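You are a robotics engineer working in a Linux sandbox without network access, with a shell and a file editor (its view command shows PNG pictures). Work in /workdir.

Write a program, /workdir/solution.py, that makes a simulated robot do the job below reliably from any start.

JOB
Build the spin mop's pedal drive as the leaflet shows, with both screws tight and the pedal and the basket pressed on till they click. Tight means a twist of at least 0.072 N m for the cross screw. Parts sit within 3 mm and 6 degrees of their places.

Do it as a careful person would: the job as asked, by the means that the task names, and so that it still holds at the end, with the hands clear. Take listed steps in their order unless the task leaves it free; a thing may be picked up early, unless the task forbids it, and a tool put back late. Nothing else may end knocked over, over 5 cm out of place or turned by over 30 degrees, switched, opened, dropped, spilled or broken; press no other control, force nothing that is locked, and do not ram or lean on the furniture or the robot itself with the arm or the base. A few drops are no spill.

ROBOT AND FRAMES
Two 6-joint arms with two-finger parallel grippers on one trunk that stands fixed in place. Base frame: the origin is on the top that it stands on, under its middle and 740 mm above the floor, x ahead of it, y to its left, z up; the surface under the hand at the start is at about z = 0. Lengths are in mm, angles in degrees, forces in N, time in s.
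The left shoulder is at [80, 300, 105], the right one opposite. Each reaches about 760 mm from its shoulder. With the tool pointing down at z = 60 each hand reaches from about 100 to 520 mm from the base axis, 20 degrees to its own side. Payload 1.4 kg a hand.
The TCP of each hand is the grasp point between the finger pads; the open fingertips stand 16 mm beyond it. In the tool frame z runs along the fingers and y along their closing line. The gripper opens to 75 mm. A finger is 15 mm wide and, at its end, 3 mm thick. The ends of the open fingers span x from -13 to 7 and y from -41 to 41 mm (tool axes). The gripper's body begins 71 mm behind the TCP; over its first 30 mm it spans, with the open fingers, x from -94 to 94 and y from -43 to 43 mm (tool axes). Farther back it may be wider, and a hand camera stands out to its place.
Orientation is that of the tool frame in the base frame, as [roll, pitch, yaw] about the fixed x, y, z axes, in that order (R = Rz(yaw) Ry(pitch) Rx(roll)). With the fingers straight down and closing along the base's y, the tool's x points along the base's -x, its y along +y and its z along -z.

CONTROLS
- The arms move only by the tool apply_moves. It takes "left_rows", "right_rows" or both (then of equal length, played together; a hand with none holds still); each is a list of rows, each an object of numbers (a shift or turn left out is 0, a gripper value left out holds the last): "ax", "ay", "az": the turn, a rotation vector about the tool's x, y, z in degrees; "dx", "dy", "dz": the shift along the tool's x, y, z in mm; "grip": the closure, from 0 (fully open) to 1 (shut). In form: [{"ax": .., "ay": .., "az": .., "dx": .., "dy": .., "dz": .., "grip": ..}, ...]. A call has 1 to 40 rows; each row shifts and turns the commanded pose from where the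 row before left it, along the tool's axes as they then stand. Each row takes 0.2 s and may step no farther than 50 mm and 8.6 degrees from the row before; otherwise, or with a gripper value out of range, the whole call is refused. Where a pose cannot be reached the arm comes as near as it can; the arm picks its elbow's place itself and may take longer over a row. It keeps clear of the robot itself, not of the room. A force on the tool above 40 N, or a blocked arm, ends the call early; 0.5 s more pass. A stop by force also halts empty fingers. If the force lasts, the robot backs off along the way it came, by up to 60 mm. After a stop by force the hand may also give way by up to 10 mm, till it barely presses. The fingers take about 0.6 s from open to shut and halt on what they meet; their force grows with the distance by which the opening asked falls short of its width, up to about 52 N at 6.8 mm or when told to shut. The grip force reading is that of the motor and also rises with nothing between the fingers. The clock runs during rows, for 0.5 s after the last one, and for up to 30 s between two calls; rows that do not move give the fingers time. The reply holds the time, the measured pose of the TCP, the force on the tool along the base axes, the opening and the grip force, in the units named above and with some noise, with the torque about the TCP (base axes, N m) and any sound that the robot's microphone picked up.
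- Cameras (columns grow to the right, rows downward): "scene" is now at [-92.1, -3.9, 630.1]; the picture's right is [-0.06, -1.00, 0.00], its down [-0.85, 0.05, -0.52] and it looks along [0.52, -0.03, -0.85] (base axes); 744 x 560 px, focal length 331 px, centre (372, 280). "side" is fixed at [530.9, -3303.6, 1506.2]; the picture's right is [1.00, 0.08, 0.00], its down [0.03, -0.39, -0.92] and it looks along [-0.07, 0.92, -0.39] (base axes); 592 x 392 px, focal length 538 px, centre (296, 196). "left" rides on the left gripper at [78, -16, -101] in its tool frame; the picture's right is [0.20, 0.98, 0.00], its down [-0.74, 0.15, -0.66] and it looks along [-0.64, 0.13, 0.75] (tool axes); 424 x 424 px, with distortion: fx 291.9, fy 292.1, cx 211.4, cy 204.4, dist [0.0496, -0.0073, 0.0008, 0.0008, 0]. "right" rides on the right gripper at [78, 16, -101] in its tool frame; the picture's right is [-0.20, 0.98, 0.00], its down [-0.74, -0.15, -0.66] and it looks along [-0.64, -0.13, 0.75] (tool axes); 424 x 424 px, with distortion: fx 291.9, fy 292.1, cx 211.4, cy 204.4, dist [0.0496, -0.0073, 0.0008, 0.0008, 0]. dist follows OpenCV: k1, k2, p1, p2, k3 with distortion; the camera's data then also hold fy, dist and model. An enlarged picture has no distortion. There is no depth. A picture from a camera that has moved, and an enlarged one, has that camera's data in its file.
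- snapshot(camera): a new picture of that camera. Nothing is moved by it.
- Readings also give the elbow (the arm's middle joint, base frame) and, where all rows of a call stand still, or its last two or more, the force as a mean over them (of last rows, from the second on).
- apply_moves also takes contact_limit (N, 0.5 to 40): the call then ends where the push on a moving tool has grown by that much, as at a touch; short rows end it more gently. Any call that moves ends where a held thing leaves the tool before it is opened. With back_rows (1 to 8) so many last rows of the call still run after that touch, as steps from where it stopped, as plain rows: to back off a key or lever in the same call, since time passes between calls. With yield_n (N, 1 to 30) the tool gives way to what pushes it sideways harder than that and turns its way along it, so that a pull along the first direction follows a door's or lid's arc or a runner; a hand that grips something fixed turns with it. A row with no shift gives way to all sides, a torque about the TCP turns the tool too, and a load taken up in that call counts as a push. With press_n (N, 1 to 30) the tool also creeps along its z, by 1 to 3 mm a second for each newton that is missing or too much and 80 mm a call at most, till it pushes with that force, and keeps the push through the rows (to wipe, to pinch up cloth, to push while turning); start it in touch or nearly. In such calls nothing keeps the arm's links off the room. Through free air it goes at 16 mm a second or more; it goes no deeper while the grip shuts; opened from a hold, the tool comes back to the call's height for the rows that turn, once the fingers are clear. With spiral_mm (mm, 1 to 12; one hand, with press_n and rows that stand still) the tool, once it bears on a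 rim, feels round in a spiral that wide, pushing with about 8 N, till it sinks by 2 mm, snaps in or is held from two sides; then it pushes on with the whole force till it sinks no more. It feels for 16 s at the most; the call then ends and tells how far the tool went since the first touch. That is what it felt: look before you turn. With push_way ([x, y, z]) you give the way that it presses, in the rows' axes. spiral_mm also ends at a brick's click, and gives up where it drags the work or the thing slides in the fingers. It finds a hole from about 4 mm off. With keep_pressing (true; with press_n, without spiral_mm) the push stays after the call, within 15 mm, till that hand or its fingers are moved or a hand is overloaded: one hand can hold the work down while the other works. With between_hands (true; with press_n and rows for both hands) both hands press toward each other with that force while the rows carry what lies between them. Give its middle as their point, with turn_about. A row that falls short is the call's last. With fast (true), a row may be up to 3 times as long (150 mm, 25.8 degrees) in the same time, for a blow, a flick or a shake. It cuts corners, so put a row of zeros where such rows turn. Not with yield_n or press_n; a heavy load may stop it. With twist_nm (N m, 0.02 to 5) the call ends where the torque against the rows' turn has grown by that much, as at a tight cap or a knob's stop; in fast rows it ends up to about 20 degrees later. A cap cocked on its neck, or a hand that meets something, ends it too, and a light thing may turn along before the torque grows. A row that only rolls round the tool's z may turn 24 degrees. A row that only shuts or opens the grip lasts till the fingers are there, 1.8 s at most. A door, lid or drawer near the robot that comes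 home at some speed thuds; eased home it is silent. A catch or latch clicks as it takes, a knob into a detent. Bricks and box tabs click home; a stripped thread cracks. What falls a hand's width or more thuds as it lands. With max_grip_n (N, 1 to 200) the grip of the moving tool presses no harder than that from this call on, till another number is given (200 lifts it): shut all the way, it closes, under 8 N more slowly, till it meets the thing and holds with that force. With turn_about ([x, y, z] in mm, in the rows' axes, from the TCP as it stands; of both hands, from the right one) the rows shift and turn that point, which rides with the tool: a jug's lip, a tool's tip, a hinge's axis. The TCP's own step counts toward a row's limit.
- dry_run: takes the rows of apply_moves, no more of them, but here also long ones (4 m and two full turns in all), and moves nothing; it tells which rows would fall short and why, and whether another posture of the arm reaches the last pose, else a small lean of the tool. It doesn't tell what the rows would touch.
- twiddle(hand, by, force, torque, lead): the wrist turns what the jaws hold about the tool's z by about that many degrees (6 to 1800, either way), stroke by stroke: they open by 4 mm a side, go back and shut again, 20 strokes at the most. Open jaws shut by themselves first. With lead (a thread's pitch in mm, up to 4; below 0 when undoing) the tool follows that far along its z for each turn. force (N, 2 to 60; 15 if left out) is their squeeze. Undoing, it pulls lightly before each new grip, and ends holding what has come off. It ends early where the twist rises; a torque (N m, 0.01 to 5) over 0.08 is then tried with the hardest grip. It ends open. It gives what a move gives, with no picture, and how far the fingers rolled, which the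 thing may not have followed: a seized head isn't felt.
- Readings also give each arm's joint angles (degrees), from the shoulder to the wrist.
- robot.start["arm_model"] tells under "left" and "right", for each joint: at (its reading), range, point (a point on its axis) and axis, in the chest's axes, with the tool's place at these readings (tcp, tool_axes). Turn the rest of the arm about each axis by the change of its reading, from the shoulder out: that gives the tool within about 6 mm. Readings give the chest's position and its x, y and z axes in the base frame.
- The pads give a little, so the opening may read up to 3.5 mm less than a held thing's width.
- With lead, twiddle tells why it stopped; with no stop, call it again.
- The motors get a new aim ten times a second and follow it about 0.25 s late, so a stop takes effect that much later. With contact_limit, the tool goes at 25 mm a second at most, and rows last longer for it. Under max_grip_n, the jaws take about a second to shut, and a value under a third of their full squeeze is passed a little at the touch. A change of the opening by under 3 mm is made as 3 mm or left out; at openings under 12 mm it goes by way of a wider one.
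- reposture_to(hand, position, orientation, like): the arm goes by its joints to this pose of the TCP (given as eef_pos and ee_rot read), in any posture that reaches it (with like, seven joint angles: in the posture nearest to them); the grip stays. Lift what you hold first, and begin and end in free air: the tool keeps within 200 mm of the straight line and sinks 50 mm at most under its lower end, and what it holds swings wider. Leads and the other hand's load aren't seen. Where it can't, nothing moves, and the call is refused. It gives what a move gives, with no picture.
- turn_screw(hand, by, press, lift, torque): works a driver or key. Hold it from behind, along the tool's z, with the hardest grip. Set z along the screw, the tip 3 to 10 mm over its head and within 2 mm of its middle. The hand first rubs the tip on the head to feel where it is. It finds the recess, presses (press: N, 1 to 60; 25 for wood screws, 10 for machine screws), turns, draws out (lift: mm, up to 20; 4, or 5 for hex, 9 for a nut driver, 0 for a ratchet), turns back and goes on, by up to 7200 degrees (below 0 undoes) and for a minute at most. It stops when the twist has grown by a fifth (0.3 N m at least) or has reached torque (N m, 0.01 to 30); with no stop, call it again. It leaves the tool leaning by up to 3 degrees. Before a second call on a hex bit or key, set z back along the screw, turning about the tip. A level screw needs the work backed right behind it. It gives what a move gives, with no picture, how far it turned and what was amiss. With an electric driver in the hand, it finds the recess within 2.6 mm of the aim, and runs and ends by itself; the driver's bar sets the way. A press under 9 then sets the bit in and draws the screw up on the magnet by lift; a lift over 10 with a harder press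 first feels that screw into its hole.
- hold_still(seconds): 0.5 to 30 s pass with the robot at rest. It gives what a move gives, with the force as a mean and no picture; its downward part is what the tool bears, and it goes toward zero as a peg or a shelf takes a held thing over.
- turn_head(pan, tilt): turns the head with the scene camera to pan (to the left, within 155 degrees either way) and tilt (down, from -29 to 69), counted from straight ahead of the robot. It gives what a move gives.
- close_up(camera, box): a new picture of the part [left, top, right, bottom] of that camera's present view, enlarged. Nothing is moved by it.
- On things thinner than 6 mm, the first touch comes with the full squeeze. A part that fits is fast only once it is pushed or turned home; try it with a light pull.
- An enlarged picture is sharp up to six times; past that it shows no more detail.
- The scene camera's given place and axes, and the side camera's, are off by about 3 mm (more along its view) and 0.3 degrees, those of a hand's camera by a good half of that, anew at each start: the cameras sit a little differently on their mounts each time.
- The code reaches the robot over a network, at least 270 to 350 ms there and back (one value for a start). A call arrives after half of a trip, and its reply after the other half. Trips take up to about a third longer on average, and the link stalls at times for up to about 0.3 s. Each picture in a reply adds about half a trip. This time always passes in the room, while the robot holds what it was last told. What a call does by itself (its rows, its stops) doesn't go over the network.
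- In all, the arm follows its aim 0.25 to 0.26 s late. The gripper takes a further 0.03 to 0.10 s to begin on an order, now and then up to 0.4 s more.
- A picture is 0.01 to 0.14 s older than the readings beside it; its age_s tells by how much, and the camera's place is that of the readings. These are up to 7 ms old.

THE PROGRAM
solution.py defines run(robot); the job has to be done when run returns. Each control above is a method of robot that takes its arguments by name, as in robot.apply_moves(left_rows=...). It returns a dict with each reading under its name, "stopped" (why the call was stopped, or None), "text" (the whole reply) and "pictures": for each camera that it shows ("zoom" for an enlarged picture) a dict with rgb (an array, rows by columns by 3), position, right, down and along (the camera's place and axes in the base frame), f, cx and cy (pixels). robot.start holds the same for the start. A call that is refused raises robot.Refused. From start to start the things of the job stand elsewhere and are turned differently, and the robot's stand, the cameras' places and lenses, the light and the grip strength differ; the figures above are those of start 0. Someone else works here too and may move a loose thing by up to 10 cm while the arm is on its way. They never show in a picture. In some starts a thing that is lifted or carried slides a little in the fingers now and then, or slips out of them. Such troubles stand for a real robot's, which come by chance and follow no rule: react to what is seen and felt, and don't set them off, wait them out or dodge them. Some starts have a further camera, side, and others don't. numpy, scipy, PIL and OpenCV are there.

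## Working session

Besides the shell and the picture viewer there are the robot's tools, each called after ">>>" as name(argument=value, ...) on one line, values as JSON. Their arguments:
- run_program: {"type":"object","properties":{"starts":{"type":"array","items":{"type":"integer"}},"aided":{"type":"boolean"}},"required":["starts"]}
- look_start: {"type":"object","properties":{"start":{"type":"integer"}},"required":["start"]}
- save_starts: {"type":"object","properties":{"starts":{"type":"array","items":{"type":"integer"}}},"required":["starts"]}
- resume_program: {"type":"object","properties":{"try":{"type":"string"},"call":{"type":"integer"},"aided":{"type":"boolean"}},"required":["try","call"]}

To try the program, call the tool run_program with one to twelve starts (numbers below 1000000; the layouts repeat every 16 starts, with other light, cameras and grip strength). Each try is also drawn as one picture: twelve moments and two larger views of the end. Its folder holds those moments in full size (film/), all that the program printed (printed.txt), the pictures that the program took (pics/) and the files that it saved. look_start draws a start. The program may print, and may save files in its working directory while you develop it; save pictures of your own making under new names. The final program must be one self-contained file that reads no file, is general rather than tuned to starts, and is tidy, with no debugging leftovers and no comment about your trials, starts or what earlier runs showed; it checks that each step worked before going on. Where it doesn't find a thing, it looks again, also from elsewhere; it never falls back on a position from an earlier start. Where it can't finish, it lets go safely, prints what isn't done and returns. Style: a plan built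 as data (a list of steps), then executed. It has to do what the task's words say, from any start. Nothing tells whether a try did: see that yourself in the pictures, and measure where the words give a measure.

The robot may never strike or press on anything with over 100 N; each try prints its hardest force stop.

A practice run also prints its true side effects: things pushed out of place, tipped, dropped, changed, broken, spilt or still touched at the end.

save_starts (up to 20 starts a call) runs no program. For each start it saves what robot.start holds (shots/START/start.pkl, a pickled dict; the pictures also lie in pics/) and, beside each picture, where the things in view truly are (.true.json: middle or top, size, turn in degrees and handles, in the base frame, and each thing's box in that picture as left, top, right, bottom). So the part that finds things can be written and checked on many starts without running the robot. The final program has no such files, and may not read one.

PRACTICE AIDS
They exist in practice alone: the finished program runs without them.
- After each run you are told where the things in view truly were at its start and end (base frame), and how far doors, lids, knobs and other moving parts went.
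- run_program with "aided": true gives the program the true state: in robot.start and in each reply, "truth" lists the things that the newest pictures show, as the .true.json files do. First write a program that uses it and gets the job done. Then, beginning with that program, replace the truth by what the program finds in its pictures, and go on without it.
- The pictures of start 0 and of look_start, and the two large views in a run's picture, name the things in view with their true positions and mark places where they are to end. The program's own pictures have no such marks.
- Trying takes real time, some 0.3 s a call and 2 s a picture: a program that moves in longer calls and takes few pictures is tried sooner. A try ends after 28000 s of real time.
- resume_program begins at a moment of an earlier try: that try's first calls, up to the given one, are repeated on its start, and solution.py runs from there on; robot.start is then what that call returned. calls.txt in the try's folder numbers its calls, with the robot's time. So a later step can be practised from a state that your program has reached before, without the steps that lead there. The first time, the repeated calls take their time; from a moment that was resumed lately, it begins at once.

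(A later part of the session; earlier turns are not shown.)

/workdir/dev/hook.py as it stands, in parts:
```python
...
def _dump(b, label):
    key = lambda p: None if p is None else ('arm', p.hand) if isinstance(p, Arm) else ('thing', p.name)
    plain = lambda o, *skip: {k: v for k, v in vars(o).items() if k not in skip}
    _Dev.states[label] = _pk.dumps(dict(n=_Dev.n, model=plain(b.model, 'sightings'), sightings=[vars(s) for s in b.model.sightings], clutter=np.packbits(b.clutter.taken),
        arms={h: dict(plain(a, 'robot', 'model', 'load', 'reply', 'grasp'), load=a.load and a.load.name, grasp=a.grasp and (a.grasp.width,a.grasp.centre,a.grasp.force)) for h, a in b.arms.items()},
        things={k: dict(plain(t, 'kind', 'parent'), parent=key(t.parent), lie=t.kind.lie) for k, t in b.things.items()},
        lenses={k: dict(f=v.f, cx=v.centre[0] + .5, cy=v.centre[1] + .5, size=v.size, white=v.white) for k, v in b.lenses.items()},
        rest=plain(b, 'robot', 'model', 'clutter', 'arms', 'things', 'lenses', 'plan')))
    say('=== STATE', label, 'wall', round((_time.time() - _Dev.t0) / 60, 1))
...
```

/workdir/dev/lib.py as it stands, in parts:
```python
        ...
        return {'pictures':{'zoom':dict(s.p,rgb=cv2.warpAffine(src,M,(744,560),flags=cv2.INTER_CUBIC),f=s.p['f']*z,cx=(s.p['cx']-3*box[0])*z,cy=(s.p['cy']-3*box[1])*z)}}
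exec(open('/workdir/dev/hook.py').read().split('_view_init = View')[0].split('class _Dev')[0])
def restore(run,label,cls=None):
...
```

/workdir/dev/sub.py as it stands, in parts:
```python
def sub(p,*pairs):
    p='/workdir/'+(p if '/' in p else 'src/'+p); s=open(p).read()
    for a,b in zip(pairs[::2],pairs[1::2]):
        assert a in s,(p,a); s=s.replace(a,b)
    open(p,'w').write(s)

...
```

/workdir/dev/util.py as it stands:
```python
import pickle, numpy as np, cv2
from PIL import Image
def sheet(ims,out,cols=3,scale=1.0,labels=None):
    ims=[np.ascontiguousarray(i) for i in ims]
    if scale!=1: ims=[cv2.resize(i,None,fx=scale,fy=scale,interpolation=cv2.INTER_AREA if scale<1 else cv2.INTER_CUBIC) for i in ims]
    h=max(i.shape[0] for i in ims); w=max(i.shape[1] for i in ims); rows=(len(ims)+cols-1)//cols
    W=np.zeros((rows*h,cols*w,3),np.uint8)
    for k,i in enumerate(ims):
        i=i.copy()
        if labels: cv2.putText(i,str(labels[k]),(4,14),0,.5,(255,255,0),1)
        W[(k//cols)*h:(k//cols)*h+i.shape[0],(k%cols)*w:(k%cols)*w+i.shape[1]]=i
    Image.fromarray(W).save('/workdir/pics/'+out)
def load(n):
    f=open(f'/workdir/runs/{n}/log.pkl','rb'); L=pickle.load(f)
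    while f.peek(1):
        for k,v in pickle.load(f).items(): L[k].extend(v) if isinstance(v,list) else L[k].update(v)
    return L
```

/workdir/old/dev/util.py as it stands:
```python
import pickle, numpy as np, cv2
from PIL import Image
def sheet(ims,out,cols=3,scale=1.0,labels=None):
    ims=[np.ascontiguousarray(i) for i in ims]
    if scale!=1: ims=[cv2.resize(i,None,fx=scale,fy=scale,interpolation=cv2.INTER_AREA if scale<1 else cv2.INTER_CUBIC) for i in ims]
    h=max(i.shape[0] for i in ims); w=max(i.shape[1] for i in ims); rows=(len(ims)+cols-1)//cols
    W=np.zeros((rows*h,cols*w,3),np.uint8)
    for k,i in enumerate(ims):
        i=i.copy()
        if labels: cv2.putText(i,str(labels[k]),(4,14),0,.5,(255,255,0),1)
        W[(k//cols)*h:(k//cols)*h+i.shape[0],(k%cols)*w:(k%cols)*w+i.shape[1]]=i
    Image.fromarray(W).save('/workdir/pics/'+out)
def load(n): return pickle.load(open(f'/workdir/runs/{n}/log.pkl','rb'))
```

```bash
cd /workdir; cat src/n_screw.py
```

```text
# ---------------------------------------------------------------- the screws

SCREW_HOME, SCREW_RUN = COVER_TOP - SCREW_SHANK, 4.8


def twirling(swing):
    """The grasp that turns a standing screw by its head, through so many degrees either way."""
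    return Grasp((0, 0, SCREW_SHANK), 0, 9.2, (0,), (0,), force=22, swings=tuple(np.linspace(swing, -swing, 5)))


class Fitter(Builder):
    """Runs the screws down with the fingers and tightens them with the screwdriver. The assembly stands free, so
    a screw that can go no further turns it along; pressed down by the screwdriver, that takes about twice the twist asked for."""
    RECESS, TIGHT = 2.5, 0.13
    WHOLE_RUN, LONGEST_RUN = 6 * 2 * pi, 7.4 * 2 * pi

    def follow_turn(self, camera, screw):
        """Finds the assembly anew, which may have turned along with a screw, and gives that clockwise turn."""
        cover, about = screw.root, pose(at=screw.middle)
        before = cover.kind.resting(cover.pose)
        view = self.picture(camera, cover.middle, cover.kind.shape.radius + 20)
        starts = about @ spin(-radians(np.r_[0:28:2.5, -2.5])) @ inv(about) @ before
        found = self.fitted(view, cover, starts, 8, doubt([3, 3, 1.5], [0.7, 0.7, 3]))
        if found.merit > self.GOOD and found.share > 0.12:
            cover.put(found.pose)
        return -wrap(yaw_of(cover.pose) - yaw_of(before))

    # ------------------------------------------------------------ with the fingers

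    def at_head(self, step, turned, offset):
        """The tool's poses that have the fingertips so turned, and so far from where the screw stands in the cover."""
        return pose(turned, carry(self.things[step.host].pose, [*step.seat[:2], COVER_TOP]) + offset) @ pose(at=-FINGERTIP)

    def off_head(self, arm, step, level):
        """How far the fingertips are from the screw, at this height over the cover."""
        return arm.pose[:3, 3] - self.at_head(step, arm.pose[:3, :3], level * UP)[:3, 3]

    def feel_cover(self, arm, step, turned):
        """Lets the open fingers down around the screw's head, with care. Gives the height at which they seem to meet the cover."""
        arm.hover(self.at_head(step, turned, 0), 13)
        self.follow_turn(arm.hand, self.things[step.part])
        arm.settle(self.at_head(step, turned, 0), FINGERTIP, within=1.2)
        return arm.sink(self.at_head(step, turned, -7 * UP), FINGERTIP, 0.9) - 7

    def twirl(self, arm, step, swing, berth):
        """Turns the pinched screw clockwise through one stroke, and draws it back towards its berth meanwhile.
        Near the end it turns a little at a time, till the assembly turns along."""
        screw = self.things[step.part]
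        angles = np.linspace(0, radians(2 * swing), int(np.ceil(swing / 4)) + 1)[1:]
        at = carry(arm.pose, FINGERTIP - 0.7 * X * (self.off_head(arm, step, 0) @ arm.pose[:3, 0]))
        ways = at + np.outer(angles / angles[-1], np.r_[np.clip(berth - screw.middle[:2], -3, 3), 0])
        path = arm.joints_for(pose(turn(2, -angles), ways) @ pose(at=-at) @ arm.pose)
        while len(path) and not screw.fast:
            rows = int(np.clip((self.WHOLE_RUN - screw.wound) / angles[0], 1, len(path)))
            screw.wound += rows * angles[0]
            screw.place = shift(*step.seat[:2], SCREW_HOME + SCREW_RUN * max(1 - screw.wound / self.WHOLE_RUN, 0))
            arm.follow(path[:rows], free=False)
            path = path[rows:]
            if screw.wound > self.WHOLE_RUN - angles[0]:
                screw.fast = self.follow_turn(arm.hand, screw) > radians(3.5) and rows == 1
                say('  creep', degrees(screw.wound), arm.twist(at), tru(self, arm.hand, screw))

    def run_down(self, step):
        """Turns a standing screw with the fingertips, stroke by stroke, till its head is at the cover."""
        screw, cover = self.things[step.part], self.things[step.host]
        goals, berth = cover.kind.resting(cover.pose) @ self.seats(step), screw.middle[:2]
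        hold = cheapest(self.best_hold(arm, screw, twirling(swing), np.array([1000 / swing]), goals, step.lift)
                        for arm in self.arms.values() for swing in (108, 102, 96, 84, 66, 45))
        if hold.arm is None:
            raise Trouble(f"no hand can turn {screw.name}")
        arm, swing = hold.arm, hold.grasp.swings[0]
        back = (hold.goal @ spin(radians(swing) * cos(np.linspace(pi, 0, 16)[1:])) @ hold.tool)[:, :3, :3]
        self.travel(arm, arm.joints_for(self.at_head(step, back[-1], step.lift * UP)), 20)
        self.see(arm, cover, 8)
        arm.grasp, misses, bias, level = hold.grasp, 0, np.zeros(3), self.feel_cover(arm, step, back[-1])
        while misses < 4:
            arm.set_fingers(0, arm.grasp.force)
            misses = 0 if arm.grips else misses + 1
            say('pinch', level, self.off_head(arm, step, level), arm.width, arm.force)
            if arm.grips:
                self.twirl(arm, step, swing, berth)
            if screw.fast or screw.wound > self.LONGEST_RUN:
                self.withdraw(arm, screw, self.GAP)
                return self.see(arm, cover, 8)
            heights = level + np.minimum(7 + 4 * np.arange(len(back)), 15)
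            arm.swoop(arm.joints_for(self.at_head(step, back, np.outer(heights, UP))), self.at_head(step, back[-1], level * UP - bias), 20)
            self.follow_turn(arm.hand, screw)
            miss = self.off_head(arm, step, level)
            say('stroke', degrees(screw.wound), 'miss', miss, 'bias', bias, arm.force, tru(self, arm.hand, screw))
            bias[:2] += 0.5 * np.clip(miss[:2], -4, 4)
            if misses or norm(miss[:2]) > 2.8 or miss[2] > 1.2 + 0.4 * (screw.place[2, 3] - SCREW_HOME):
                arm.rise(11)
                arm.refresh()
                level = self.feel_cover(arm, step, back[-1])
        raise Trouble(f"the fingers miss the head of {screw.name}")

    def is_down(self, step):
        """Whether the screw has taken the assembly along, or else its head is seen close over the cover."""
        screw, cover = self.things[step.part], self.things[step.host]
        for view in self.looks_at(screw, (35, 62)) if screw.wound > self.LONGEST_RUN and not screw.fast else ():
            if self.sight_rider(view, screw, cover.pose @ shift(*step.seat[:2], SCREW_HOME + np.array([0, 2, 4])), 3, doubt([0.3, 0.3, 2], 1)):
                say('gap', screw.place[:3, 3] - [*step.seat[:2], SCREW_HOME])
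                screw.fast, screw.wound = screw.place[2, 3] < SCREW_HOME + 1.2, self.WHOLE_RUN
                break
        return screw.fast

    # ------------------------------------------------------------ with the screwdriver

    def find_tip(self, view, driver, height=None):
        """Where the view shows the screwdriver's tip, given its height; None if it is not made out."""
        start = driver.pose if height is None else raised(driver.pose, height - driver.pose[2, 3])
        found = locate(view, bit_shape(), [start], 14, doubt([3, 3, 0.1], [3, 3, 0.1]))
        say('  bit', round(found.merit, 2), found.pose[:3, 3] - driver.pose[:3, 3])
        return found.pose[:3, 3] if found.merit > 0.5 else None

    def watch(self, arm, step, height=None):
        """Finds the screw's head and the screwdriver's tip in one picture of the other hand's camera."""
        driver, screw, camera = arm.load, self.things[step.mate], self.other(arm).hand
        arm.check_grip()
        self.follow_turn(camera, screw)
        view = self.picture(camera, driver.pose[:3, 3] + 8 * UP, 55)
        self.sight_rider(view, screw, [screw.root.pose @ shift(*step.seat[:2], SCREW_HOME)], 3, doubt([1.5, 1.5, 0.1], 0.2))
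        tip, grip = self.find_tip(view, driver, height), carry(driver.pose, arm.grasp.centre)
        if tip is not None:
            swing = Rotation.from_rotvec(np.cross(unit(driver.pose[:3, 3] - grip), unit(tip - grip))).as_matrix()
            driver.place = inv(arm.pose) @ pose(swing @ driver.pose[:3, :3], tip)

    def upright(self, arm, step, turned, height, aside=(0, 0)):
        """The tool's poses that have the screwdriver so turned, with its tip so high over the screw's head."""
        return pose(turned, carry(self.things[step.mate].pose, [*aside, SCREW_LENGTH + height])) @ inv(arm.load.place)

    def feel_length(self, arm, step, turned):
        """Finds how far the screwdriver reaches, by touching the cover beside the screw."""
        aside, low = (14, -10 * np.sign(step.seat[1])), SCREW_SHANK - SCREW_LENGTH
        arm.hover(self.upright(arm, step, turned, low, aside), 10)
        self.watch(arm, step)
        if arm.sink(self.upright(arm, step, turned, low - 12, aside), arm.load.place[:3, 3], 1.1) < 1:
            raise Trouble("the screwdriver does not meet the cover")
        arm.relax()
        self.watch(arm, step, carry(self.things[step.mate].pose, [*aside, SCREW_SHANK])[2])
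        arm.rise(12)

    def engage(self, arm, step, turned):
        """Sets the bit into the screw's recess."""
        driver, screw, nudge = arm.load, self.things[step.mate], np.zeros(2)
        for _ in range(8):
            arm.hover(self.upright(arm, step, turned, 0, nudge), 7)
            self.watch(arm, step)
            tip = driver.place[:3, 3]
            arm.settle(self.upright(arm, step, turned, 0, nudge), tip, within=0.9)
            arm.sink(self.upright(arm, step, turned, -self.RECESS - 2, nudge), tip, 0.7)
            arm.push(arm.q, tip, 4)
            view = self.picture(self.other(arm).hand, driver.pose[:3, 3] + 8 * UP, 55)
            seen = self.find_tip(view, driver, screw.pose[2, 3] + SCREW_LENGTH - self.RECESS)
            miss = carry(inv(screw.pose), driver.pose[:3, 3] if seen is None else seen)[:2]
            say('engage', miss, 'felt', carry(inv(screw.pose), driver.pose[:3, 3]) - [0, 0, SCREW_LENGTH])
            if norm(miss) < 3:
                return
            nudge = 0.7 * nudge - 0.3 * np.clip(miss, -2.5, 2.5)
            arm.relax()
            arm.rise(9)
        raise Trouble(f"the bit does not find the recess of {screw.name}")

    def drive(self, arm, step, turns):
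        """Turns the engaged bit through one sweep, pressing on it. Tells whether the screw is tight."""
        driver, screw = arm.load, self.things[step.mate]
        at, tip, force, spun = driver.pose[:3, 3], driver.place[:3, 3], 11, 0.0
        for posture in arm.joints_for(pose(turns, at) @ inv(driver.place)):
            arm.push(posture, tip, force)
            spun += self.follow_turn(self.other(arm).hand, screw)
            say('drive', force, degrees(spun), arm.twist(at), driver.pose[:3, 3] - at, arm.force, tru(self, self.other(arm).hand, screw))
            if spun > radians(4):
                if arm.twist(at) > self.TIGHT or force > 12:
                    return True
                force, spun = 16, radians(1)
        return False

    def tighten(self, step):
        """Tightens a screw with the screwdriver in one hand, while the other hand watches."""
        driver, screw, cover = self.things[step.part], self.things[step.mate], self.things[step.host]
        grasp = driver.kind.grasps[0]
        hold = self.fetch(driver, cover.kind.resting(cover.pose) @ self.seats(step), step.lift, grasp)
        arm, watcher = hold.arm, self.other(hold.arm)
        turns = (hold.goal @ spin(radians(np.linspace(grasp.swings[0], grasp.swings[-1], 14))))[:, :3, :3]
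        self.travel(arm, arm.joints_for(self.upright(arm, step, turns[0], step.lift)))
        arm.station = np.concatenate([arm.joints_for(self.upright(arm, step, turns[[0, 3, 6, 8, 11, 13]], h)) for h in (0, step.lift)])
        self.travel(watcher, self.vantage(watcher, (screw.middle + cover.middle) / 2 + 12 * UP, (200, 450), slants=(35, 60)), 0)
        watcher.station = watcher.q[None]
        self.see(watcher, cover, 8)
        self.watch(arm, step)
        _dump(self, step.mate + ' up')
        self.feel_length(arm, step, turns[0])
        for _ in range(10):
            self.engage(arm, step, turns[0])
            tight = self.drive(arm, step, turns)
            arm.relax()
            arm.rise(step.lift if tight else 12)
            if tight:
                arm.station = watcher.station = None
                return
            arm.follow(arm.joints_for(self.upright(arm, step, turns[::-1], 11)))
        raise Trouble(f"{screw.name} does not get tight")

    def put_back(self, step):
        """Lays a tool where it was taken from."""
        tool = self.things[step.part]
        spots = shift(*np.r_[[[0, 0]], ring(0, 0, 15, 8)].T) @ tool.home
        room = self.room_at(tool, spots)
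        hold = self.fetch(tool, spots[room >= min(room.max(), 20)], 40, tool.kind.grasps[-1])
        self.lay_down(hold.arm, hold.goal)

    def is_back(self, step):
        tool = self.things[step.part]
        if tool.home is None or tool.parent:
            return not tool.parent
        return norm(tool.middle - carry(tool.home, tool.kind.shape.centre)) < 35 and tool.pose[:3, 2] @ tool.home[:3, 2] > cos(radians(20))
```

```bash
cd /workdir; python - <<'E'
import sys; sys.path.insert(0,'dev')
from sub import sub
sub('dev/hook.py',"plain(a, 'robot', 'model', 'load', 'reply', 'grasp')","plain(a, 'robot', 'model', 'load', 'reply', 'grasp', 'pressed')")
E
cat dev/sub.py dev/lg.sh dev/t47.py dev/c.py dev/v.py dev/lib.py; grep -n "pressed" dev/hook.py | cut -c1-150
```

```text
def sub(p,*pairs):
    p='/workdir/'+(p if '/' in p else 'src/'+p); s=open(p).read()
    for a,b in zip(pairs[::2],pairs[1::2]):
        assert a in s,(p,a); s=s.replace(a,b)
    open(p,'w').write(s)

def between(p,a,b,new):
    p='/workdir/'+(p if '/' in p else 'src/'+p); s=open(p).read(); i=s.index(a); j=s.index(b,i) if b else len(s); open(p,'w').write(s[:i]+new+s[j:])
#!/bin/bash
# lg.sh run from to [all]: log lines between call numbers
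awk -F'[][]' -v a=${2:-0} -v b=${3:-99999} '/^\[/{split($2,x," "); n=x[1]} n>=a && n<=b' /workdir/runs/$1/log.txt | { if [ -z "$4" ]; then grep -v "  fit "; else cat; fi; } | grep -v '^  File\|^    \|^$' | sed -E 's/([0-9]\.[0-9]{2})[0-9]+/\1/g; s/  +/ /g' | cut -c1-200
from lib import *
L=load(sys.argv[1]); last={}
for n,T in L['truth']:
    for t in T:
        if any(k in t['name'] for k in sys.argv[2:]):
            v=np.r_[t['centre'],t['yaw']]
            if t['name'] not in last or np.abs(v-last[t['name']]).max()>2: print(n,t['name'],v); last[t['name']]=v
"""c.py run first last : aims and readings"""
from lib import *
L=load(sys.argv[1]); a,b=map(int,sys.argv[2:4]); prev={}
for n,name,k,r in L['calls']:
    if 'aim' not in k:
        if a<=n<=b: print(n,name,k,r.get('stopped'))
        continue
    h=k['hand']; p=prev.get(h); prev[h]=k
    if a<=n<=b and p: print(n,k['rows'],'daim',degrees(k['aim']-p['aim']).round(1),'dq',degrees(k['q']-p['q']).round(1),'lag',degrees(k['q']-k['aim']).round(1),'dp',(k['tool'][:3,3]-p['tool'][:3,3]).round(1),'F',np.array(r[h+'_contact_force']).round(0),'w',r[h+'_width'])
"""v.py run n1 n2 ... : pictures with the last fit drawn (prefix r = raw)"""
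from lib import *
from PIL import Image
K=kinds()
import functools
load=functools.cache(load)
def raw(run,n): return cv2.imdecode(load(run)['pics'][n],1) if 'pics' in load(run) else np.array(Image.open(f'/workdir/runs/{run}/pics/{mapped(run,n)}').convert('RGB'))
def mapped(run,n):
    cs=[int(l.split()[0]) for l in open(f'/workdir/runs/{run}/calls.txt') if 'close_up' in l]
    return sorted(f.split('/')[-1] for f in glob.glob(f'/workdir/runs/{run}/pics/*zoom.png'))[cs.index(n)]
def view_of(run,F):
    return View(dict(rgb=raw(run,F['n']),f=F['f'],cx=F['centre'][0]+.5,cy=F['centre'][1]+.5),F['pose'],F['white'],F['covers'],F['cam'])
def others_of(F):
    return [(K[n.rstrip(' 12')].shape,T) for n,T in F['others'] if norm(T[:3,3]-F['found'][:3,3])<200]+([(fingers(F['hand'][0]),F['hand'][1])] if F['hand'] else [])
if __name__=='__main__':
    run=sys.argv[1]; L=load(run); ims=[]; args=sys.argv[2:]
    for a in args:
        n=min(L['pics'],key=lambda m:abs(m-int(a.lstrip('r'))-.1)); Fs={F['name']:F for F in L['fits'] if F['n']==n}
        if a[0]=='r' or not Fs: im=raw(run,n)
        else:
            for k,F in enumerate(Fs.values()):
                v=view_of(run,F)
                if k: v.raw=im
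                im=overlay(v,[(K[F['name'].rstrip(' 12')].shape,F['found'])],others_of(F),1)
        ims.append(im if im.shape[1]<500 else cv2.resize(im,(563,424),interpolation=cv2.INTER_AREA)[:,70:494])
    sheet(ims,'a.png',min(3,len(ims)) if len(ims)!=4 else 2,1,args)
import glob,pickle,time,sys
sys.path.insert(0,'/workdir/dev')
for _f in sorted(glob.glob('/workdir/src/[a-y]_*.py')): exec(compile(open(_f).read(),_f,'exec'))
from util import sheet, load
np.set_printoptions(precision=2,suppress=True,linewidth=170)
def overlay(view,items,others=(),scale=2):
    im=cv2.resize(view.raw,None,fx=scale,fy=scale,interpolation=cv2.INTER_CUBIC)
    for shape,T in items:
        e=Edges(view,shape,T,others,2500)
        if not len(e.points): continue
        at,_=e.drawn(inv(view.pose)@T)
        for a,o in zip(((at+.5)*scale-.5).round().astype(int),e.outline):
            cv2.circle(im,tuple(map(int,a)),1 if scale>1.5 else 0,(255,0,255) if o else (255,255,0),-1)
    return im
def bundle(build,x,step,items,pose_of,reach=(4,3,2.5,2.5,2.5,2.5)):
    """items: (view, others, key); pose_of(x,key) -> pose. Least squares on the distance to found edge points."""
    from scipy.spatial import cKDTree
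    from scipy.optimize import least_squares
    x0=x.copy()
    for r in reach:
        S=build(x); obs=[]
        for v,o,key in items:
            T=pose_of(x,key); e=Edges(v,S,T,o,600); found,n,w=e.search(inv(v.pose)@T,r); obs.append((v,key,e.index,e.outward*(np.abs(S.marks[2][e.index,2])*(S.marks[4][e.index]==WIRE))[:,None],found,n,w,S.marks[0][e.index]))
        base=S; w0=np.abs(S.marks[2][:,2]).max()
        def res(y):
            S=build(x+y*step,base); out=[]
            for v,key,idx,off,found,n,w,_ in obs:
                p=S.marks[0][idx]+off*np.abs(S.marks[2][:,2]).max()/w0
                out.append(((found-v.project(carry(pose_of(x+y*step,key),p)))*n).sum(1)*np.sqrt(w))
            return np.r_[np.concatenate(out),(x+y*step-x0)/step*.3]
        s=least_squares(res,np.zeros(len(x)),loss='cauchy',f_scale=.5,diff_step=None,jac=lambda y:np.array([(res(y+d*.02)-res(y))/.02 for d in np.eye(len(y))]).T,max_nfev=5); x=x+s.x*step
    return x
class Fake:
    """Serves saved scene tiles."""
    def __init__(s,n,k=0):
        s.L=load(f'009_start{n}'); s.start=dict(s.L['start']); s.use(k); s.truth=[]
        for t in s.L['truth']:
            if not any(u['name']==t['name'] and norm(np.subtract(u['centre'],t['centre']))<5 for u in s.truth): s.truth.append(t)
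    def use(s,k):
        S=s.L['sets'][k]; T=S['tiles']; s.start.update(S['read']); s.p=T[0]
        s.big=np.vstack([np.hstack([t['rgb'] for t in T[3*j:3*j+3]]) for j in range(3)])
    def close_up(s,camera,box):
        z=744/(box[2]-box[0])/3; M=np.float32([[z,0,-3*box[0]*z+(z-1)/2],[0,z,-3*box[1]*z+(z-1)/2]])
        src=s.big if z>=1 else cv2.GaussianBlur(s.big,(0,0),.35/z)
        return {'pictures':{'zoom':dict(s.p,rgb=cv2.warpAffine(src,M,(744,560),flags=cv2.INTER_CUBIC),f=s.p['f']*z,cx=(s.p['cx']-3*box[0])*z,cy=(s.p['cy']-3*box[1])*z)}}
exec(open('/workdir/dev/hook.py').read().split('_view_init = View')[0].split('class _Dev')[0])
def restore(run,label,cls=None):
    """Bench state of a try, with a dummy robot."""
    src=open('/workdir/dev/hook.py').read(); g=dict(globals()); exec(src[src.index('class _Dev'):src.index('def say')]+src[src.index('def _restore'):src.index('def _save')],g)
    class R: start=pickle.load(open('/workdir/shots/0/start.pkl','rb'))
    return g['_restore'](cls or globals().get('Builder',Mover),R,load(run)['states'][label])
52:        arms={h: dict(plain(a, 'robot', 'model', 'load', 'reply', 'grasp', 'pressed'), load=a.load and a.load.name, grasp=a.grasp and (a.grasp.widt
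```

```bash
cd /workdir; cat src/a_base.py src/f_body.py
```

```text
"""Builds the spin mop's pedal drive with two arms, a head camera and two hand cameras.

Things are found by fitting their edges in the pictures. The same fits calibrate the arms as the work goes on.
Lengths are in mm and angles in radians, unless a name or a comment says otherwise.
"""
from contextlib import suppress
from dataclasses import dataclass, field, replace
from functools import cached_property
from itertools import count, islice, product

import cv2
import numpy as np
from numpy import cos, degrees, pi, radians, sin
from numpy.linalg import norm
from scipy.ndimage import gaussian_filter1d
from scipy.spatial.transform import Rotation


class Trouble(Exception):
    """Something did not work out; the text says what."""


# ---------------------------------------------------------------- poses

X, Y, UP = np.eye(3)


def turn(axis, angle):
    """Rotation matrices about x, y or z (0, 1, 2), for one angle or an array of them."""
    R = np.zeros(np.shape(angle) + (3, 3))
    i, j = (axis + 1) % 3, (axis + 2) % 3
    R[..., axis, axis] = 1
    R[..., i, i] = R[..., j, j] = cos(angle)
    R[..., j, i], R[..., i, j] = sin(angle), -sin(angle)
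    return R


def pose(rot=np.eye(3), at=(0, 0, 0)):
    T = np.zeros(np.broadcast_shapes(np.shape(rot)[:-2], np.shape(at)[:-1]) + (4, 4))
    T[..., :3, :3], T[..., :3, 3], T[..., 3, 3] = rot, at, 1
    return T


def shift(x=0.0, y=0.0, z=0.0):
    return pose(at=np.stack(np.broadcast_arrays(x, y, z), -1))


def spin(angle, axis=2):
    return pose(turn(axis, angle))


def flat(x, y, yaw):
    return shift(x, y) @ spin(yaw)


def raised(T, height):
    return shift(z=height) @ T


def inv(T):
    back = T[..., :3, :3].swapaxes(-1, -2)
    return pose(back, -(back @ T[..., :3, 3:])[..., 0])


def carry(T, points):
    points = np.asarray(points, float)
    return points @ T[..., :3, :3].swapaxes(-1, -2) + (T[..., None, :3, 3] if points.ndim > 1 else T[..., :3, 3])


def unit(v):
    return v / (norm(v, axis=-1, keepdims=True) + 1e-12)


def wrap(angle, period=2 * pi):
    return (angle + period / 2) % period - period / 2


def yaw_of(T):
    return np.arctan2(T[..., 1, 0] - T[..., 0, 1], T[..., 0, 0] + T[..., 1, 1])


def lean_of(T):
    return np.arccos(np.clip(T[..., 2, 2], -1, 1))


def levelled(T):
    return flat(T[0, 3], T[1, 3], yaw_of(T))


def from_twist(x):
    """The pose for a shift x[:3] and a rotation vector x[3:]."""
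    return pose(cv2.Rodrigues(np.array(x[3:6], float))[0], x[:3])


def to_twist(T):
    return np.concatenate([T[..., :3, 3], Rotation.from_matrix(T[..., :3, :3]).as_rotvec()], -1)


def blend(A, B, share):
    return A @ from_twist(to_twist(inv(A) @ B) * share)


def adjoint(T):
    """Turns a twist in the frame T into the same twist in the frame that T is given in."""
    R = T[:3, :3]
    return np.block([[R, np.cross(T[:3, 3], R.T).T], [np.zeros((3, 3)), R]])


def doubt(shifts, turns):
    """Standard deviations of a twist, from mm and degrees."""
    return np.r_[np.broadcast_to(shifts, 3), radians(np.broadcast_to(turns, 3))]


# ---------------------------------------------------------------- the robot's body

FINGER = np.array([[14.9, -3.5, 3.0], [-14.1, -35.5, 7.7], [-61.0, -80.0, 28.0]])  # tool z, x of the slanted edge, thickness
STRAIGHT_EDGE, FINGERS_SEEM_NEARER = 6.5, 1.4
FOLDED = radians([0, -35, 25, -25, 0, 0])
MAST = [Solid(rect(-25, 25, -25, 25), rect(-190, -140, -25, 25), 0, 560, edged=False), slab(-50, 42, -45, 45, 25)]
ARM_BASE = [post(48, 110), slab(-42, 42, -104, 104, 6)]
KEEP_OUT = [Solid(ring(0, 0, 46, 8), ring(-120, 0, 42, 8), 0, 600, edged=False)] + MAST[1:] + [
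    solid for y in (300, -300) for solid in (post(76, 165, 60, y), slab(18, 102, y - 104, y + 104, 6))]


def fingers(width, sections=2):
    """The fingers' shape in the tool's frame."""
    solids = []
    for side, k in product((1, -1), range(sections)):
        outer, inner = (rect(far, STRAIGHT_EDGE, *sorted([side * width / 2, side * (width / 2 + thick)])) for _, far, thick in FINGER[k:k + 2])
        solids.append(Solid(inner, outer, FINGER[k + 1, 0], FINGER[k, 0]))
    return Shape(solids, "black", 0.6)


def gripper_balls(hand, width):
    """Balls that fill the gripper, in the tool's frame: x, y, z, radius and the room that each should have."""
    balls = []
    for z in (14.4, 11, 7, 2, -4, -11, -20, -32, -46):
        far, r = np.interp(-z, -FINGER[:, 0], FINGER[:, 1]), np.interp(-z, -FINGER[:, 0], FINGER[:, 2]) / 2
        xs = np.linspace(far + r, STRAIGHT_EDGE - r, 2 + int((STRAIGHT_EDGE - far - 2 * r) / (2.2 * r + 2)))
        balls += [(x, side * (width / 2 + r), z, r, 1.5 + r / 2) for x in xs for side in (1, -1)]
    balls += [(x, y, -85, 17, 8) for x in (-78, -52, -26, -2) for y in (-36, -12, 12, 36)]
    balls += [(-44, 0, -125, 38, 12), (-44, 0, -165, 42, 15), (78, -16 * SIDES[hand], -101, 20, 8)]
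    return np.array(balls + [(x, -10 * SIDES[hand], -120, 14, 8) for x in (20, 50)])


def arm_balls(frames):
    """Balls that fill an arm from its shoulder to its wrist, for the frames that 'chain' gives."""
    steps = np.linspace(0, 1, 6)[:, None]
    links = steps * LINKS[2], FOREARM - (1 - steps) * [205, 0, 0], [[55, 0, -30], [55, 0, -80]]
    centres = np.concatenate([carry(frame, points) for frame, points in zip(frames[1:4], links)], -2)
    return centres, np.array([50, 40, 36, 36, 42, 55, 48, 38, 34, 34, 38, 46, 42, 42.0])


def arm_outlines(frames, hand, width):
    """Clouds of points whose hulls cover what the arm hides in a picture."""
    star = unit(np.array([v for v in product((-1, 0, 1), repeat=3) if any(v)], float))
    centres, radii = arm_balls(frames)
    balls = gripper_balls(hand, width)
    centres, radii = np.r_[centres, carry(frames[-1], balls[:, :3])], np.r_[radii, balls[:, 3]] + 10
    last = len(centres) - 1
    groups = [[k, k + 1] for k in range(11)] + [range(14, last - 4), [11, 12, 13, last - 4, last - 3], [last - 2, last - 1, last]]
    clouds = [(centres[group, None] + radii[group, None, None] * star).reshape(-1, 3) for group in map(list, groups)]
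    return clouds + [carry(foot_of(hand), solid.corners) for solid in ARM_BASE]


class Obstacles:
    """What a hand keeps clear of: the table, convex solids, the balls of the other arm and clutter of unknown shape."""

    def __init__(self, placed, balls, clutter):
        planes = [np.resize(np.c_[s.normals, -s.offsets], (10, 4)) @ inv(T) for solids, T in placed for s in solids]
        self.planes, self.balls, self.clutter = np.array(planes, np.float32), balls, clutter

    def room(self, points, radii, over_table=True):
        """The free distance around each ball."""
        spots = points.reshape(-1, 3).astype(np.float32)
        low, high = spots.min(0), spots.max(0)
        least = (self.planes[..., :3] * np.where(self.planes[..., :3] > 0, low, high)).sum(2) + self.planes[..., 3]
        free = np.minimum(spots[:, 2] if over_table else 80, self.clutter.distance(spots))
        for planes in self.planes[least.max(1) < 80]:
            free = np.minimum(free, (planes[:, :3] @ spots.T + planes[:, 3:]).max(0))
        for centre, radius in zip(*self.balls):
            if norm(centre - centre.clip(low, high)) < radius + 80:
                free = np.minimum(free, norm(spots - centre, axis=1) - radius)
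        return free.reshape(points.shape[:-1]) - radii


class Clutter:
    """A map of the places where something other than bare table or a known thing was seen."""
    CELL, CORNER, SIZE, HEIGHT = 4.0, np.array([-200.0, -900.0]), (300, 450), 33.0

    def __init__(self):
        self.taken = np.zeros(self.SIZE, bool)
        self.apart = np.full(self.SIZE, 1e3, np.float32)
        self.cells = np.dstack([np.dstack(np.indices(self.SIZE)) * self.CELL + self.CORNER, np.full(self.SIZE, 10.0)])

    def update(self, view, strange, known):
        pixels = view.project(self.cells)
        seen = view.shows(pixels) & view.is_near(self.cells)
        explained = cv2.dilate(sample(known, pixels) * seen, np.ones((5, 5), np.uint8)) > 0
        self.taken = np.where(seen, sample(strange, pixels) > 0, self.taken) & ~explained
        self.apart = cv2.distanceTransform((~self.taken).astype(np.uint8), cv2.DIST_L2, 5).clip(0, 250) * self.CELL

    def distance(self, points):
        i, j = ((points[:, :2] - self.CORNER) / self.CELL).round().clip(0, np.array(self.SIZE) - 1).astype(int).T
        aside, above = self.apart[i, j] - self.CELL, points[:, 2] - self.HEIGHT
        return np.where((aside > 0) & (above > 0), np.hypot(aside, above), np.maximum(aside, above))
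```

```bash
cd /workdir; cat runs/043_start0/printed.txt | head -20; dev/lg.sh 043_start0 270 330 all; cd dev; python t47.py 043_start0 cover housing "cross screw" | grep -v driver | tail -22; python c.py 043_start0 292 312
```

```text
Trying to stand screw 1 in its hole: the screw 1 is not seen in its place.
Trying to stand screw 1 in its hole: the screw 1 is not where it was seen.
Trying to stand screw 1 in its hole: the screw 1 is not where it was seen.
GAVE UP at 7 3 attempts have failed
END
[274 414s] fit right screw 1 0.92/0.84 sh1.00 d [-0.8 0.6 -0.9] r [-0.7 -0.9 0.1]
[274 414s] screw 1 direct 8.61 relay inf
[278 424s] fit left screw 1 0.86/0.85 sh1.00 d [0.2 1.7 1.2] r [ 1.6 4.1 -1. ]
[280 426s] fit left screw 1 0.77/0.76 sh1.00 d [0.9 0.2 0.4] r [ 0.5 -0.1 0.1]
[280 426s] fit left screw 1 0.77/0.77 sh1.00 d [0. 0. 0.] r [ 0.1 0.1 -0. ]
[280 426s] fit left screw 1 0.77/0.76 sh1.00 d [0.9 0.2 0.4] r [ 0.5 -0.1 0.1]
[281 429s] settled after 1
[288 439s] pick short -2.00 miss [ 0.07 -0.22 1.68]
[289 440s] closed 7.8
[291 442s] fit left screw 1 (held) 0.58/0.56 sh0.73 d [ 0.7 0.2 -0.7] r [-0.6 -1.1 1.6]
[292 442s] fit left screw 1 (held) 0.67/0.65 sh0.78 d [ 1.1 0.2 -1.7] r [-8.1 -5.8 -1.7]
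[294 448s] fit left screw 1 (held) 0.66/0.64 sh0.80 d [ 0.1 0. -0.3] r [-0.5 0.5 -2.8]
[295 448s] fit left cover 0.94/0.92 sh0.83 d [ 0.2 -0.3 -1.1] r [-0. -0.1 0.1]
[295 448s] screw 1 left tilt 56.13 q [-34. -4. 45. -99. -5. 3.]
[297 451s] fit left cover 0.92/0.95 sh0.94 d [-0.2 0.1 0.4] r [-0. -0. -0.1]
[299 456s] settled after 2
[299 456s] lined up 9.2 [ 1. -0.7 15.2 0.3 -0.8 0.3]
[302 460s] sunk 5.19 [-0.8 0.4 4.7 0.5 0.8 0.6] [-0.4 1.1 0.6]
[307 466s] fit left cover 0.55/0.46 sh0.87 d [-4. -1.4 -2.4] r [ 2.5 1.7 -2.1]
[307 466s] fit left cover 0.52/0.45 sh0.78 d [-1. -1.2 0.2] r [ 0.2 -0.3 -1. ]
[307 466s] fit left cover 0.67/0.69 sh0.75 d [-18.3 -32.8 3. ] r [ 0.5 0.1 -14.1]
[308 466s] fit left screw 1 0.23/0.21 sh0.77 d [ 5.4 -2.8 4.8] r [0.3 3.5 0.3]
[311 473s] fit left cover 0.50/0.47 sh0.84 d [10.7 1.9 -1.7] r [-0.5 1.8 -3.4]
[311 473s] fit left cover 0.51/0.47 sh0.83 d [ 0.1 -0.1 -0.2] r [-0.2 0.6 -0. ]
[311 473s] fit left cover 0.93/0.96 sh0.83 d [ 15.6 -21.8 -1.2] r [-0. -0. -3.4]
[312 473s] fit left screw 1 0.21/0.19 sh0.78 d [-0.3 5.5 -2.9] r [5.2 0.1 1.9]
[315 481s] fit left cover 1.00/0.97 sh0.39 d [-1.2 -0.2 0.1] r [-0.4 -0.1 -0.1]
[316 481s] fit left screw 1 0.24/0.19 sh0.81 d [-0. -0. 0.1] r [-3.2 -3.1 -0.6]
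[316 481s] TROUBLE the screw 1 is not seen in its place
[318 484s] fit left cover 1.00/0.95 sh0.39 d [-0. -0. -0.] r [-0.1 -0.1 -0. ]
[319 484s] fit left screw 1 0.27/0.17 sh0.83 d [-1.3 -0.2 1.5] r [-3.5 -4.9 0.8]
[322 489s] fit left cover 1.00/0.93 sh0.30 d [-1.2 0.1 -0.1] r [ 0.2 -0.2 0. ]
[323 489s] fit left screw 1 0.24/0.21 sh0.80 d [-2.2 -0. 0.3] r [ 0.5 -1.5 -0.7]
[326 494s] fit left cover 0.96/0.97 sh0.37 d [1.4 0.4 0.4] r [-0. 0.5 0. ]
[327 494s] fit left screw 1 0.32/0.41 sh0.70 d [-1.6 1.2 -7. ] r [5.4 5.9 0.7]
[327 494s] screw 1 direct 3.93 relay inf
[330 500s] fit left cover 0.92/0.94 sh0.49 d [-0.2 -0.4 -0.5] r [-0.1 -0.2 0. ]
297 cross screw [397.  53.  53. 127.]
307 gear housing [373. -87.  18. -77.]
307 gear cover [401. -81.  32. -78.]
307 cross screw [ 491.   52.    9. -155.]
338 cross screw [ 256. -410.    3.  105.]
339 cross screw [ 491.   52.    9. -155.]
346 cross screw [ 256. -410.    3.  105.]
347 cross screw [ 491.   52.    9. -155.]
361 cross screw [ 256. -410.    3.  105.]
362 cross screw [ 491.   52.    9. -155.]
367 cross screw [ 256. -410.    3.  105.]
370 cross screw [ 491.   52.    9. -155.]
373 cross screw [ 256. -410.    3.  105.]
374 cross screw [ 491.   52.    9. -155.]
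380 cross screw [ 256. -410.    3.  105.]
381 cross screw [ 491.   52.    9. -155.]
382 cross screw [ 256. -410.    3.  105.]
383 cross screw [ 491.   52.    9. -155.]
384 cross screw [ 256. -410.    3.  105.]
385 cross screw [ 491.   52.    9. -155.]
386 cross screw [ 256. -410.    3.  105.]
387 cross screw [ 491.   52.    9. -155.]
293 21 daim [ 51.9 -35.9  49.8 -83.6 -12.5  34.5] dq [ 52.1 -37.   49.3 -83.  -12.3  34.2] lag [-0.1 -0.1  0.   0.2  0.  -0.1] dp [255.1  71.6  41.9] F [-2.  2. -1.] w 7.8
296 4 daim [-1.6  2.4  4.1 -7.8  1.5 -2. ] dq [-1.3  2.1  3.4 -7.1  1.4 -1.6] lag [ 0.2 -0.4 -0.7  0.9 -0.1  0.4] dp [  1.   -2.9 -14.4] F [1. 0. 2.] w 7.8
298 7 daim [ 0.2 -0.6 -0.7  0.5  0.6  0.4] dq [ 0.1 -0.   0.1 -0.2  0.6  0.1] lag [ 0.   0.2  0.   0.1 -0.1  0.1] dp [1.3 1.1 0.3] F [ 0. -0. -1.] w 7.8
299 7 daim [ 0.   0.   0.  -0.1 -0.   0.1] dq [ 0.1 -0.   0.1 -0.  -0.5 -0. ] lag [ 0.1  0.2  0.1  0.2 -0.5 -0. ] dp [-0.9 -0.8 -0.2] F [ 1. -1. -0.] w 7.8
300 3 daim [ 0.1  1.2  0.1 -0.1 -0.3 -0. ] dq [-0.1  0.3  0.  -0.   0.4  0.1] lag [-0.1 -0.7 -0.   0.2  0.1  0.1] dp [ 0.4  0.8 -1.9] F [-1.  2.  1.] w 7.8
301 3 daim [ 0.   0.8 -0.   0.  -0.2 -0.1] dq [ 0.2  1.1 -0.  -0.  -0.1 -0.1] lag [ 0.1 -0.5 -0.1  0.2  0.2  0.1] dp [-0.8 -0.2 -6.8] F [-2.  1.  2.] w 7.8
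302 3 daim [-0.1  0.2  0.   0.   0.1  0. ] dq [-0.2  0.1  0.   0.1  0.   0. ] lag [-0.1 -0.6 -0.   0.3  0.1  0.1] dp [-0.2  0.8 -1.5] F [-0.  1.  1.] w 7.8
303 1 daim [-0.  -0.8  0.  -0.   0.1  0.1] dq [-0.1 -0.1  0.  -0.1  0.2  0. ] lag [-0.1  0.2 -0.   0.3  0.2  0.1] dp [-0.  -0.   0.2] F [ 1. -0.  0.] w 7.8
304 1 daim [0. 0. 0. 0. 0. 0.] dq [ 0.3  0.  -0.1 -0.3 -0.1 -0.1] lag [ 0.2  0.2 -0.1 -0.   0.1 -0.1] dp [ 0.7 -0.8  1. ] F [-0. -1.  0.] w 12.8
305 3 daim [ 0.  -2.4  0.   0.   0.   0. ] dq [-0.2 -2.1 -0.   0.5  0.2  0.1] lag [ 0.   0.5 -0.1  0.5  0.3  0. ] dp [ 0.5  0.5 12.2] F [ 2. -1. -2.] w 12.8
306 8 daim [ 0.8 -8.8  3.4  6.1 -0.4 -0.5] dq [ 0.3 -8.6  2.7  5.3 -0.3 -0.1] lag [-0.4  0.8 -0.7 -0.3  0.4  0.4] dp [-20.7  14.5  19.2] F [ 2. -2. -0.] w 12.8
309 reposture_to {'hand': 'left', 'position': [366.5, 72.6, 97.4], 'orientation': [-174.3, 60.6, 147.5]} None
310 18 daim [-17.2  16.7 -24.   35.6  11.9 -94.8] dq [-16.7  15.5 -22.6  35.3  11.4 -94.8] lag [ 0.1 -0.4  0.7 -0.6 -0.1  0.4] dp [ -2.2 -46.3  -2. ] F [-2.  3. -0.] w 12.8
```

```bash
cd /workdir/dev; python t47.py 043_start0 cover housing "cross screw" | grep -v driver | awk '$1>200 && $1<312'; python v.py 043_start0 r294 r297 r307 r308 r311 r312; ls ../runs/043_start0 ../runs/043_start0/film; sed -n 303,309p ../runs/043_start0/calls.txt | cut -c1-250
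```

```text
216 gear cover [410. 322.  41. 103.]
218 gear cover [401.  96. 107. -60.]
243 gear cover [404. -26.  32. -60.]
261 cross screw [ 181. -198.   27.  -75.]
263 cross screw [135.   0.  43.   1.]
274 cross screw [139.  -1.   3.   3.]
291 cross screw [140.  -1.  26.   1.]
294 cross screw [396.  56.  68. 128.]
297 cross screw [397.  53.  53. 127.]
307 gear housing [373. -87.  18. -77.]
307 gear cover [401. -81.  32. -78.]
307 cross screw [ 491.   52.    9. -155.]
../runs/043_start0:
calls.txt
film
film.png
log.pkl
log.txt
pics
printed.txt
solution.py

../runs/043_start0/film:
00_0s.png
01_24s.png
02_48s.png
03_86s.png
04_115s.png
05_151s.png
06_192s.png
07_238s.png
08_294s.png
09_390s.png
10_482s.png
11_578s.png
303 461.2 s apply_moves
304 462.4 s apply_moves
305 463.8 s apply_moves
306 466.2 s apply_moves
307 466.5 s close_up
308 467.5 s close_up
309 468.7 s reposture_to
```

View /workdir/pics/a.png

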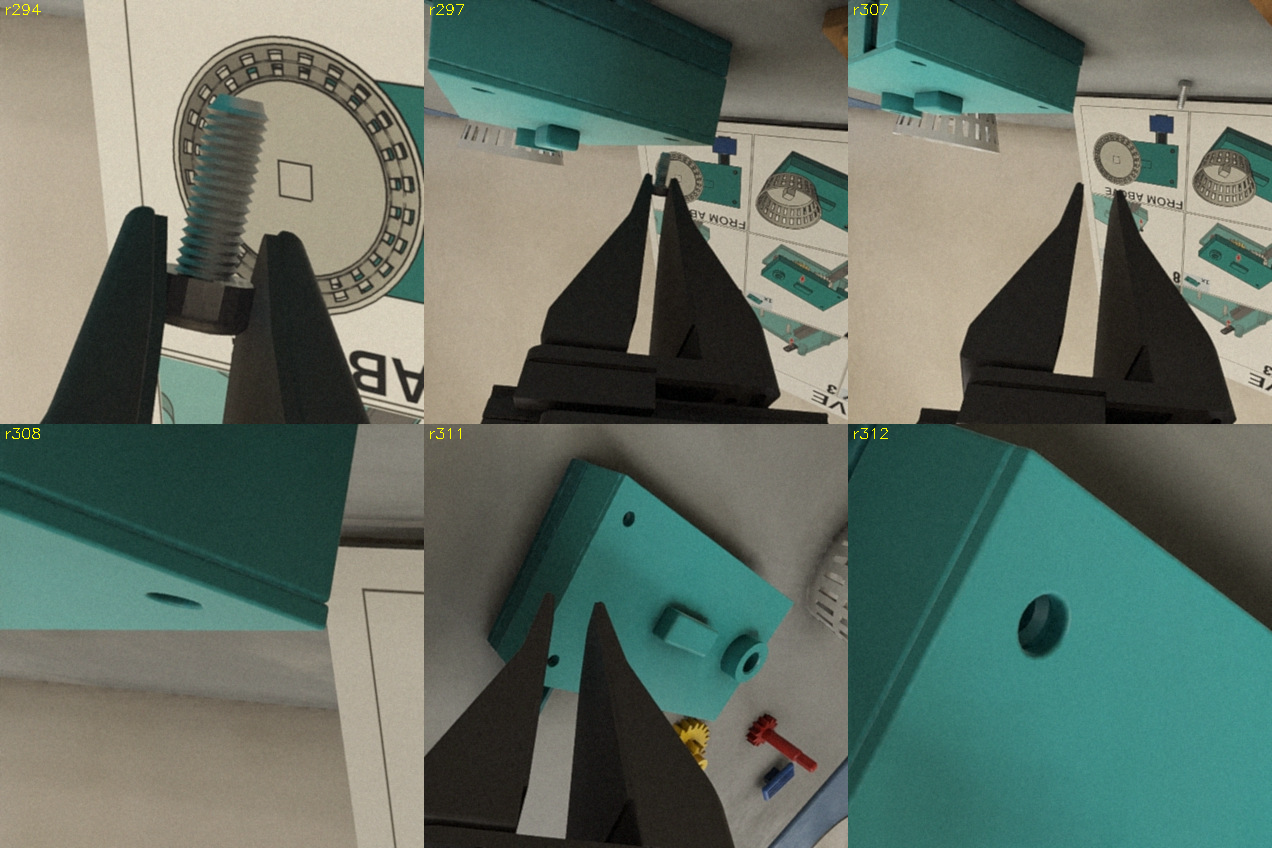

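```bash
cd /workdir/dev; cat > t53.py <<'E'
from lib import *
for run in sys.argv[1:]:
    L=load(run); last={}; calls=L['calls']; ns=np.array([c[0] for c in calls])
    for n,T in L['truth']:
        for t in T:
            k=t['name']
            if 'cross screw'==k or 'robot' in k: continue
            v=np.r_[t['centre'],t['yaw']]
            if k in last:
                m,u=last[k]; d=norm(v[:2]-u[:2])
                if d>20 and abs(v[2]-u[2])<2:
                    cs=[c for c in calls if m-1<=c[0]<=n]
                    gripped=any(c[3].get(h+'_grip_force',0)>3 and norm(np.array(c[3][h+'_eef_pos'][:2])-u[:2])<60 for c in cs for h in ('left','right'))
                    if not gripped: print(run,k,m,n,u,'->',v,'d',round(d), 't',[round(c[3]['t']) for c in cs[:1]+cs[-1:]])
            last[k]=(n,v)
E
python t53.py $(ls ../runs | grep '^04[23]') 2>&1 | cut -c1-170
```

```text
Traceback (most recent call last):
  File "/workdir/dev/t53.py", line 3, in <module>
    L=load(run); last={}; calls=L['calls']; ns=np.array([c[0] for c in calls])
  File "/workdir/dev/util.py", line 14, in load
    f=open(f'/workdir/runs/{n}/log.pkl','rb'); L=pickle.load(f)
FileNotFoundError: [Errno 2] No such file or directory: '/workdir/runs/042_start16/log.pkl'
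```

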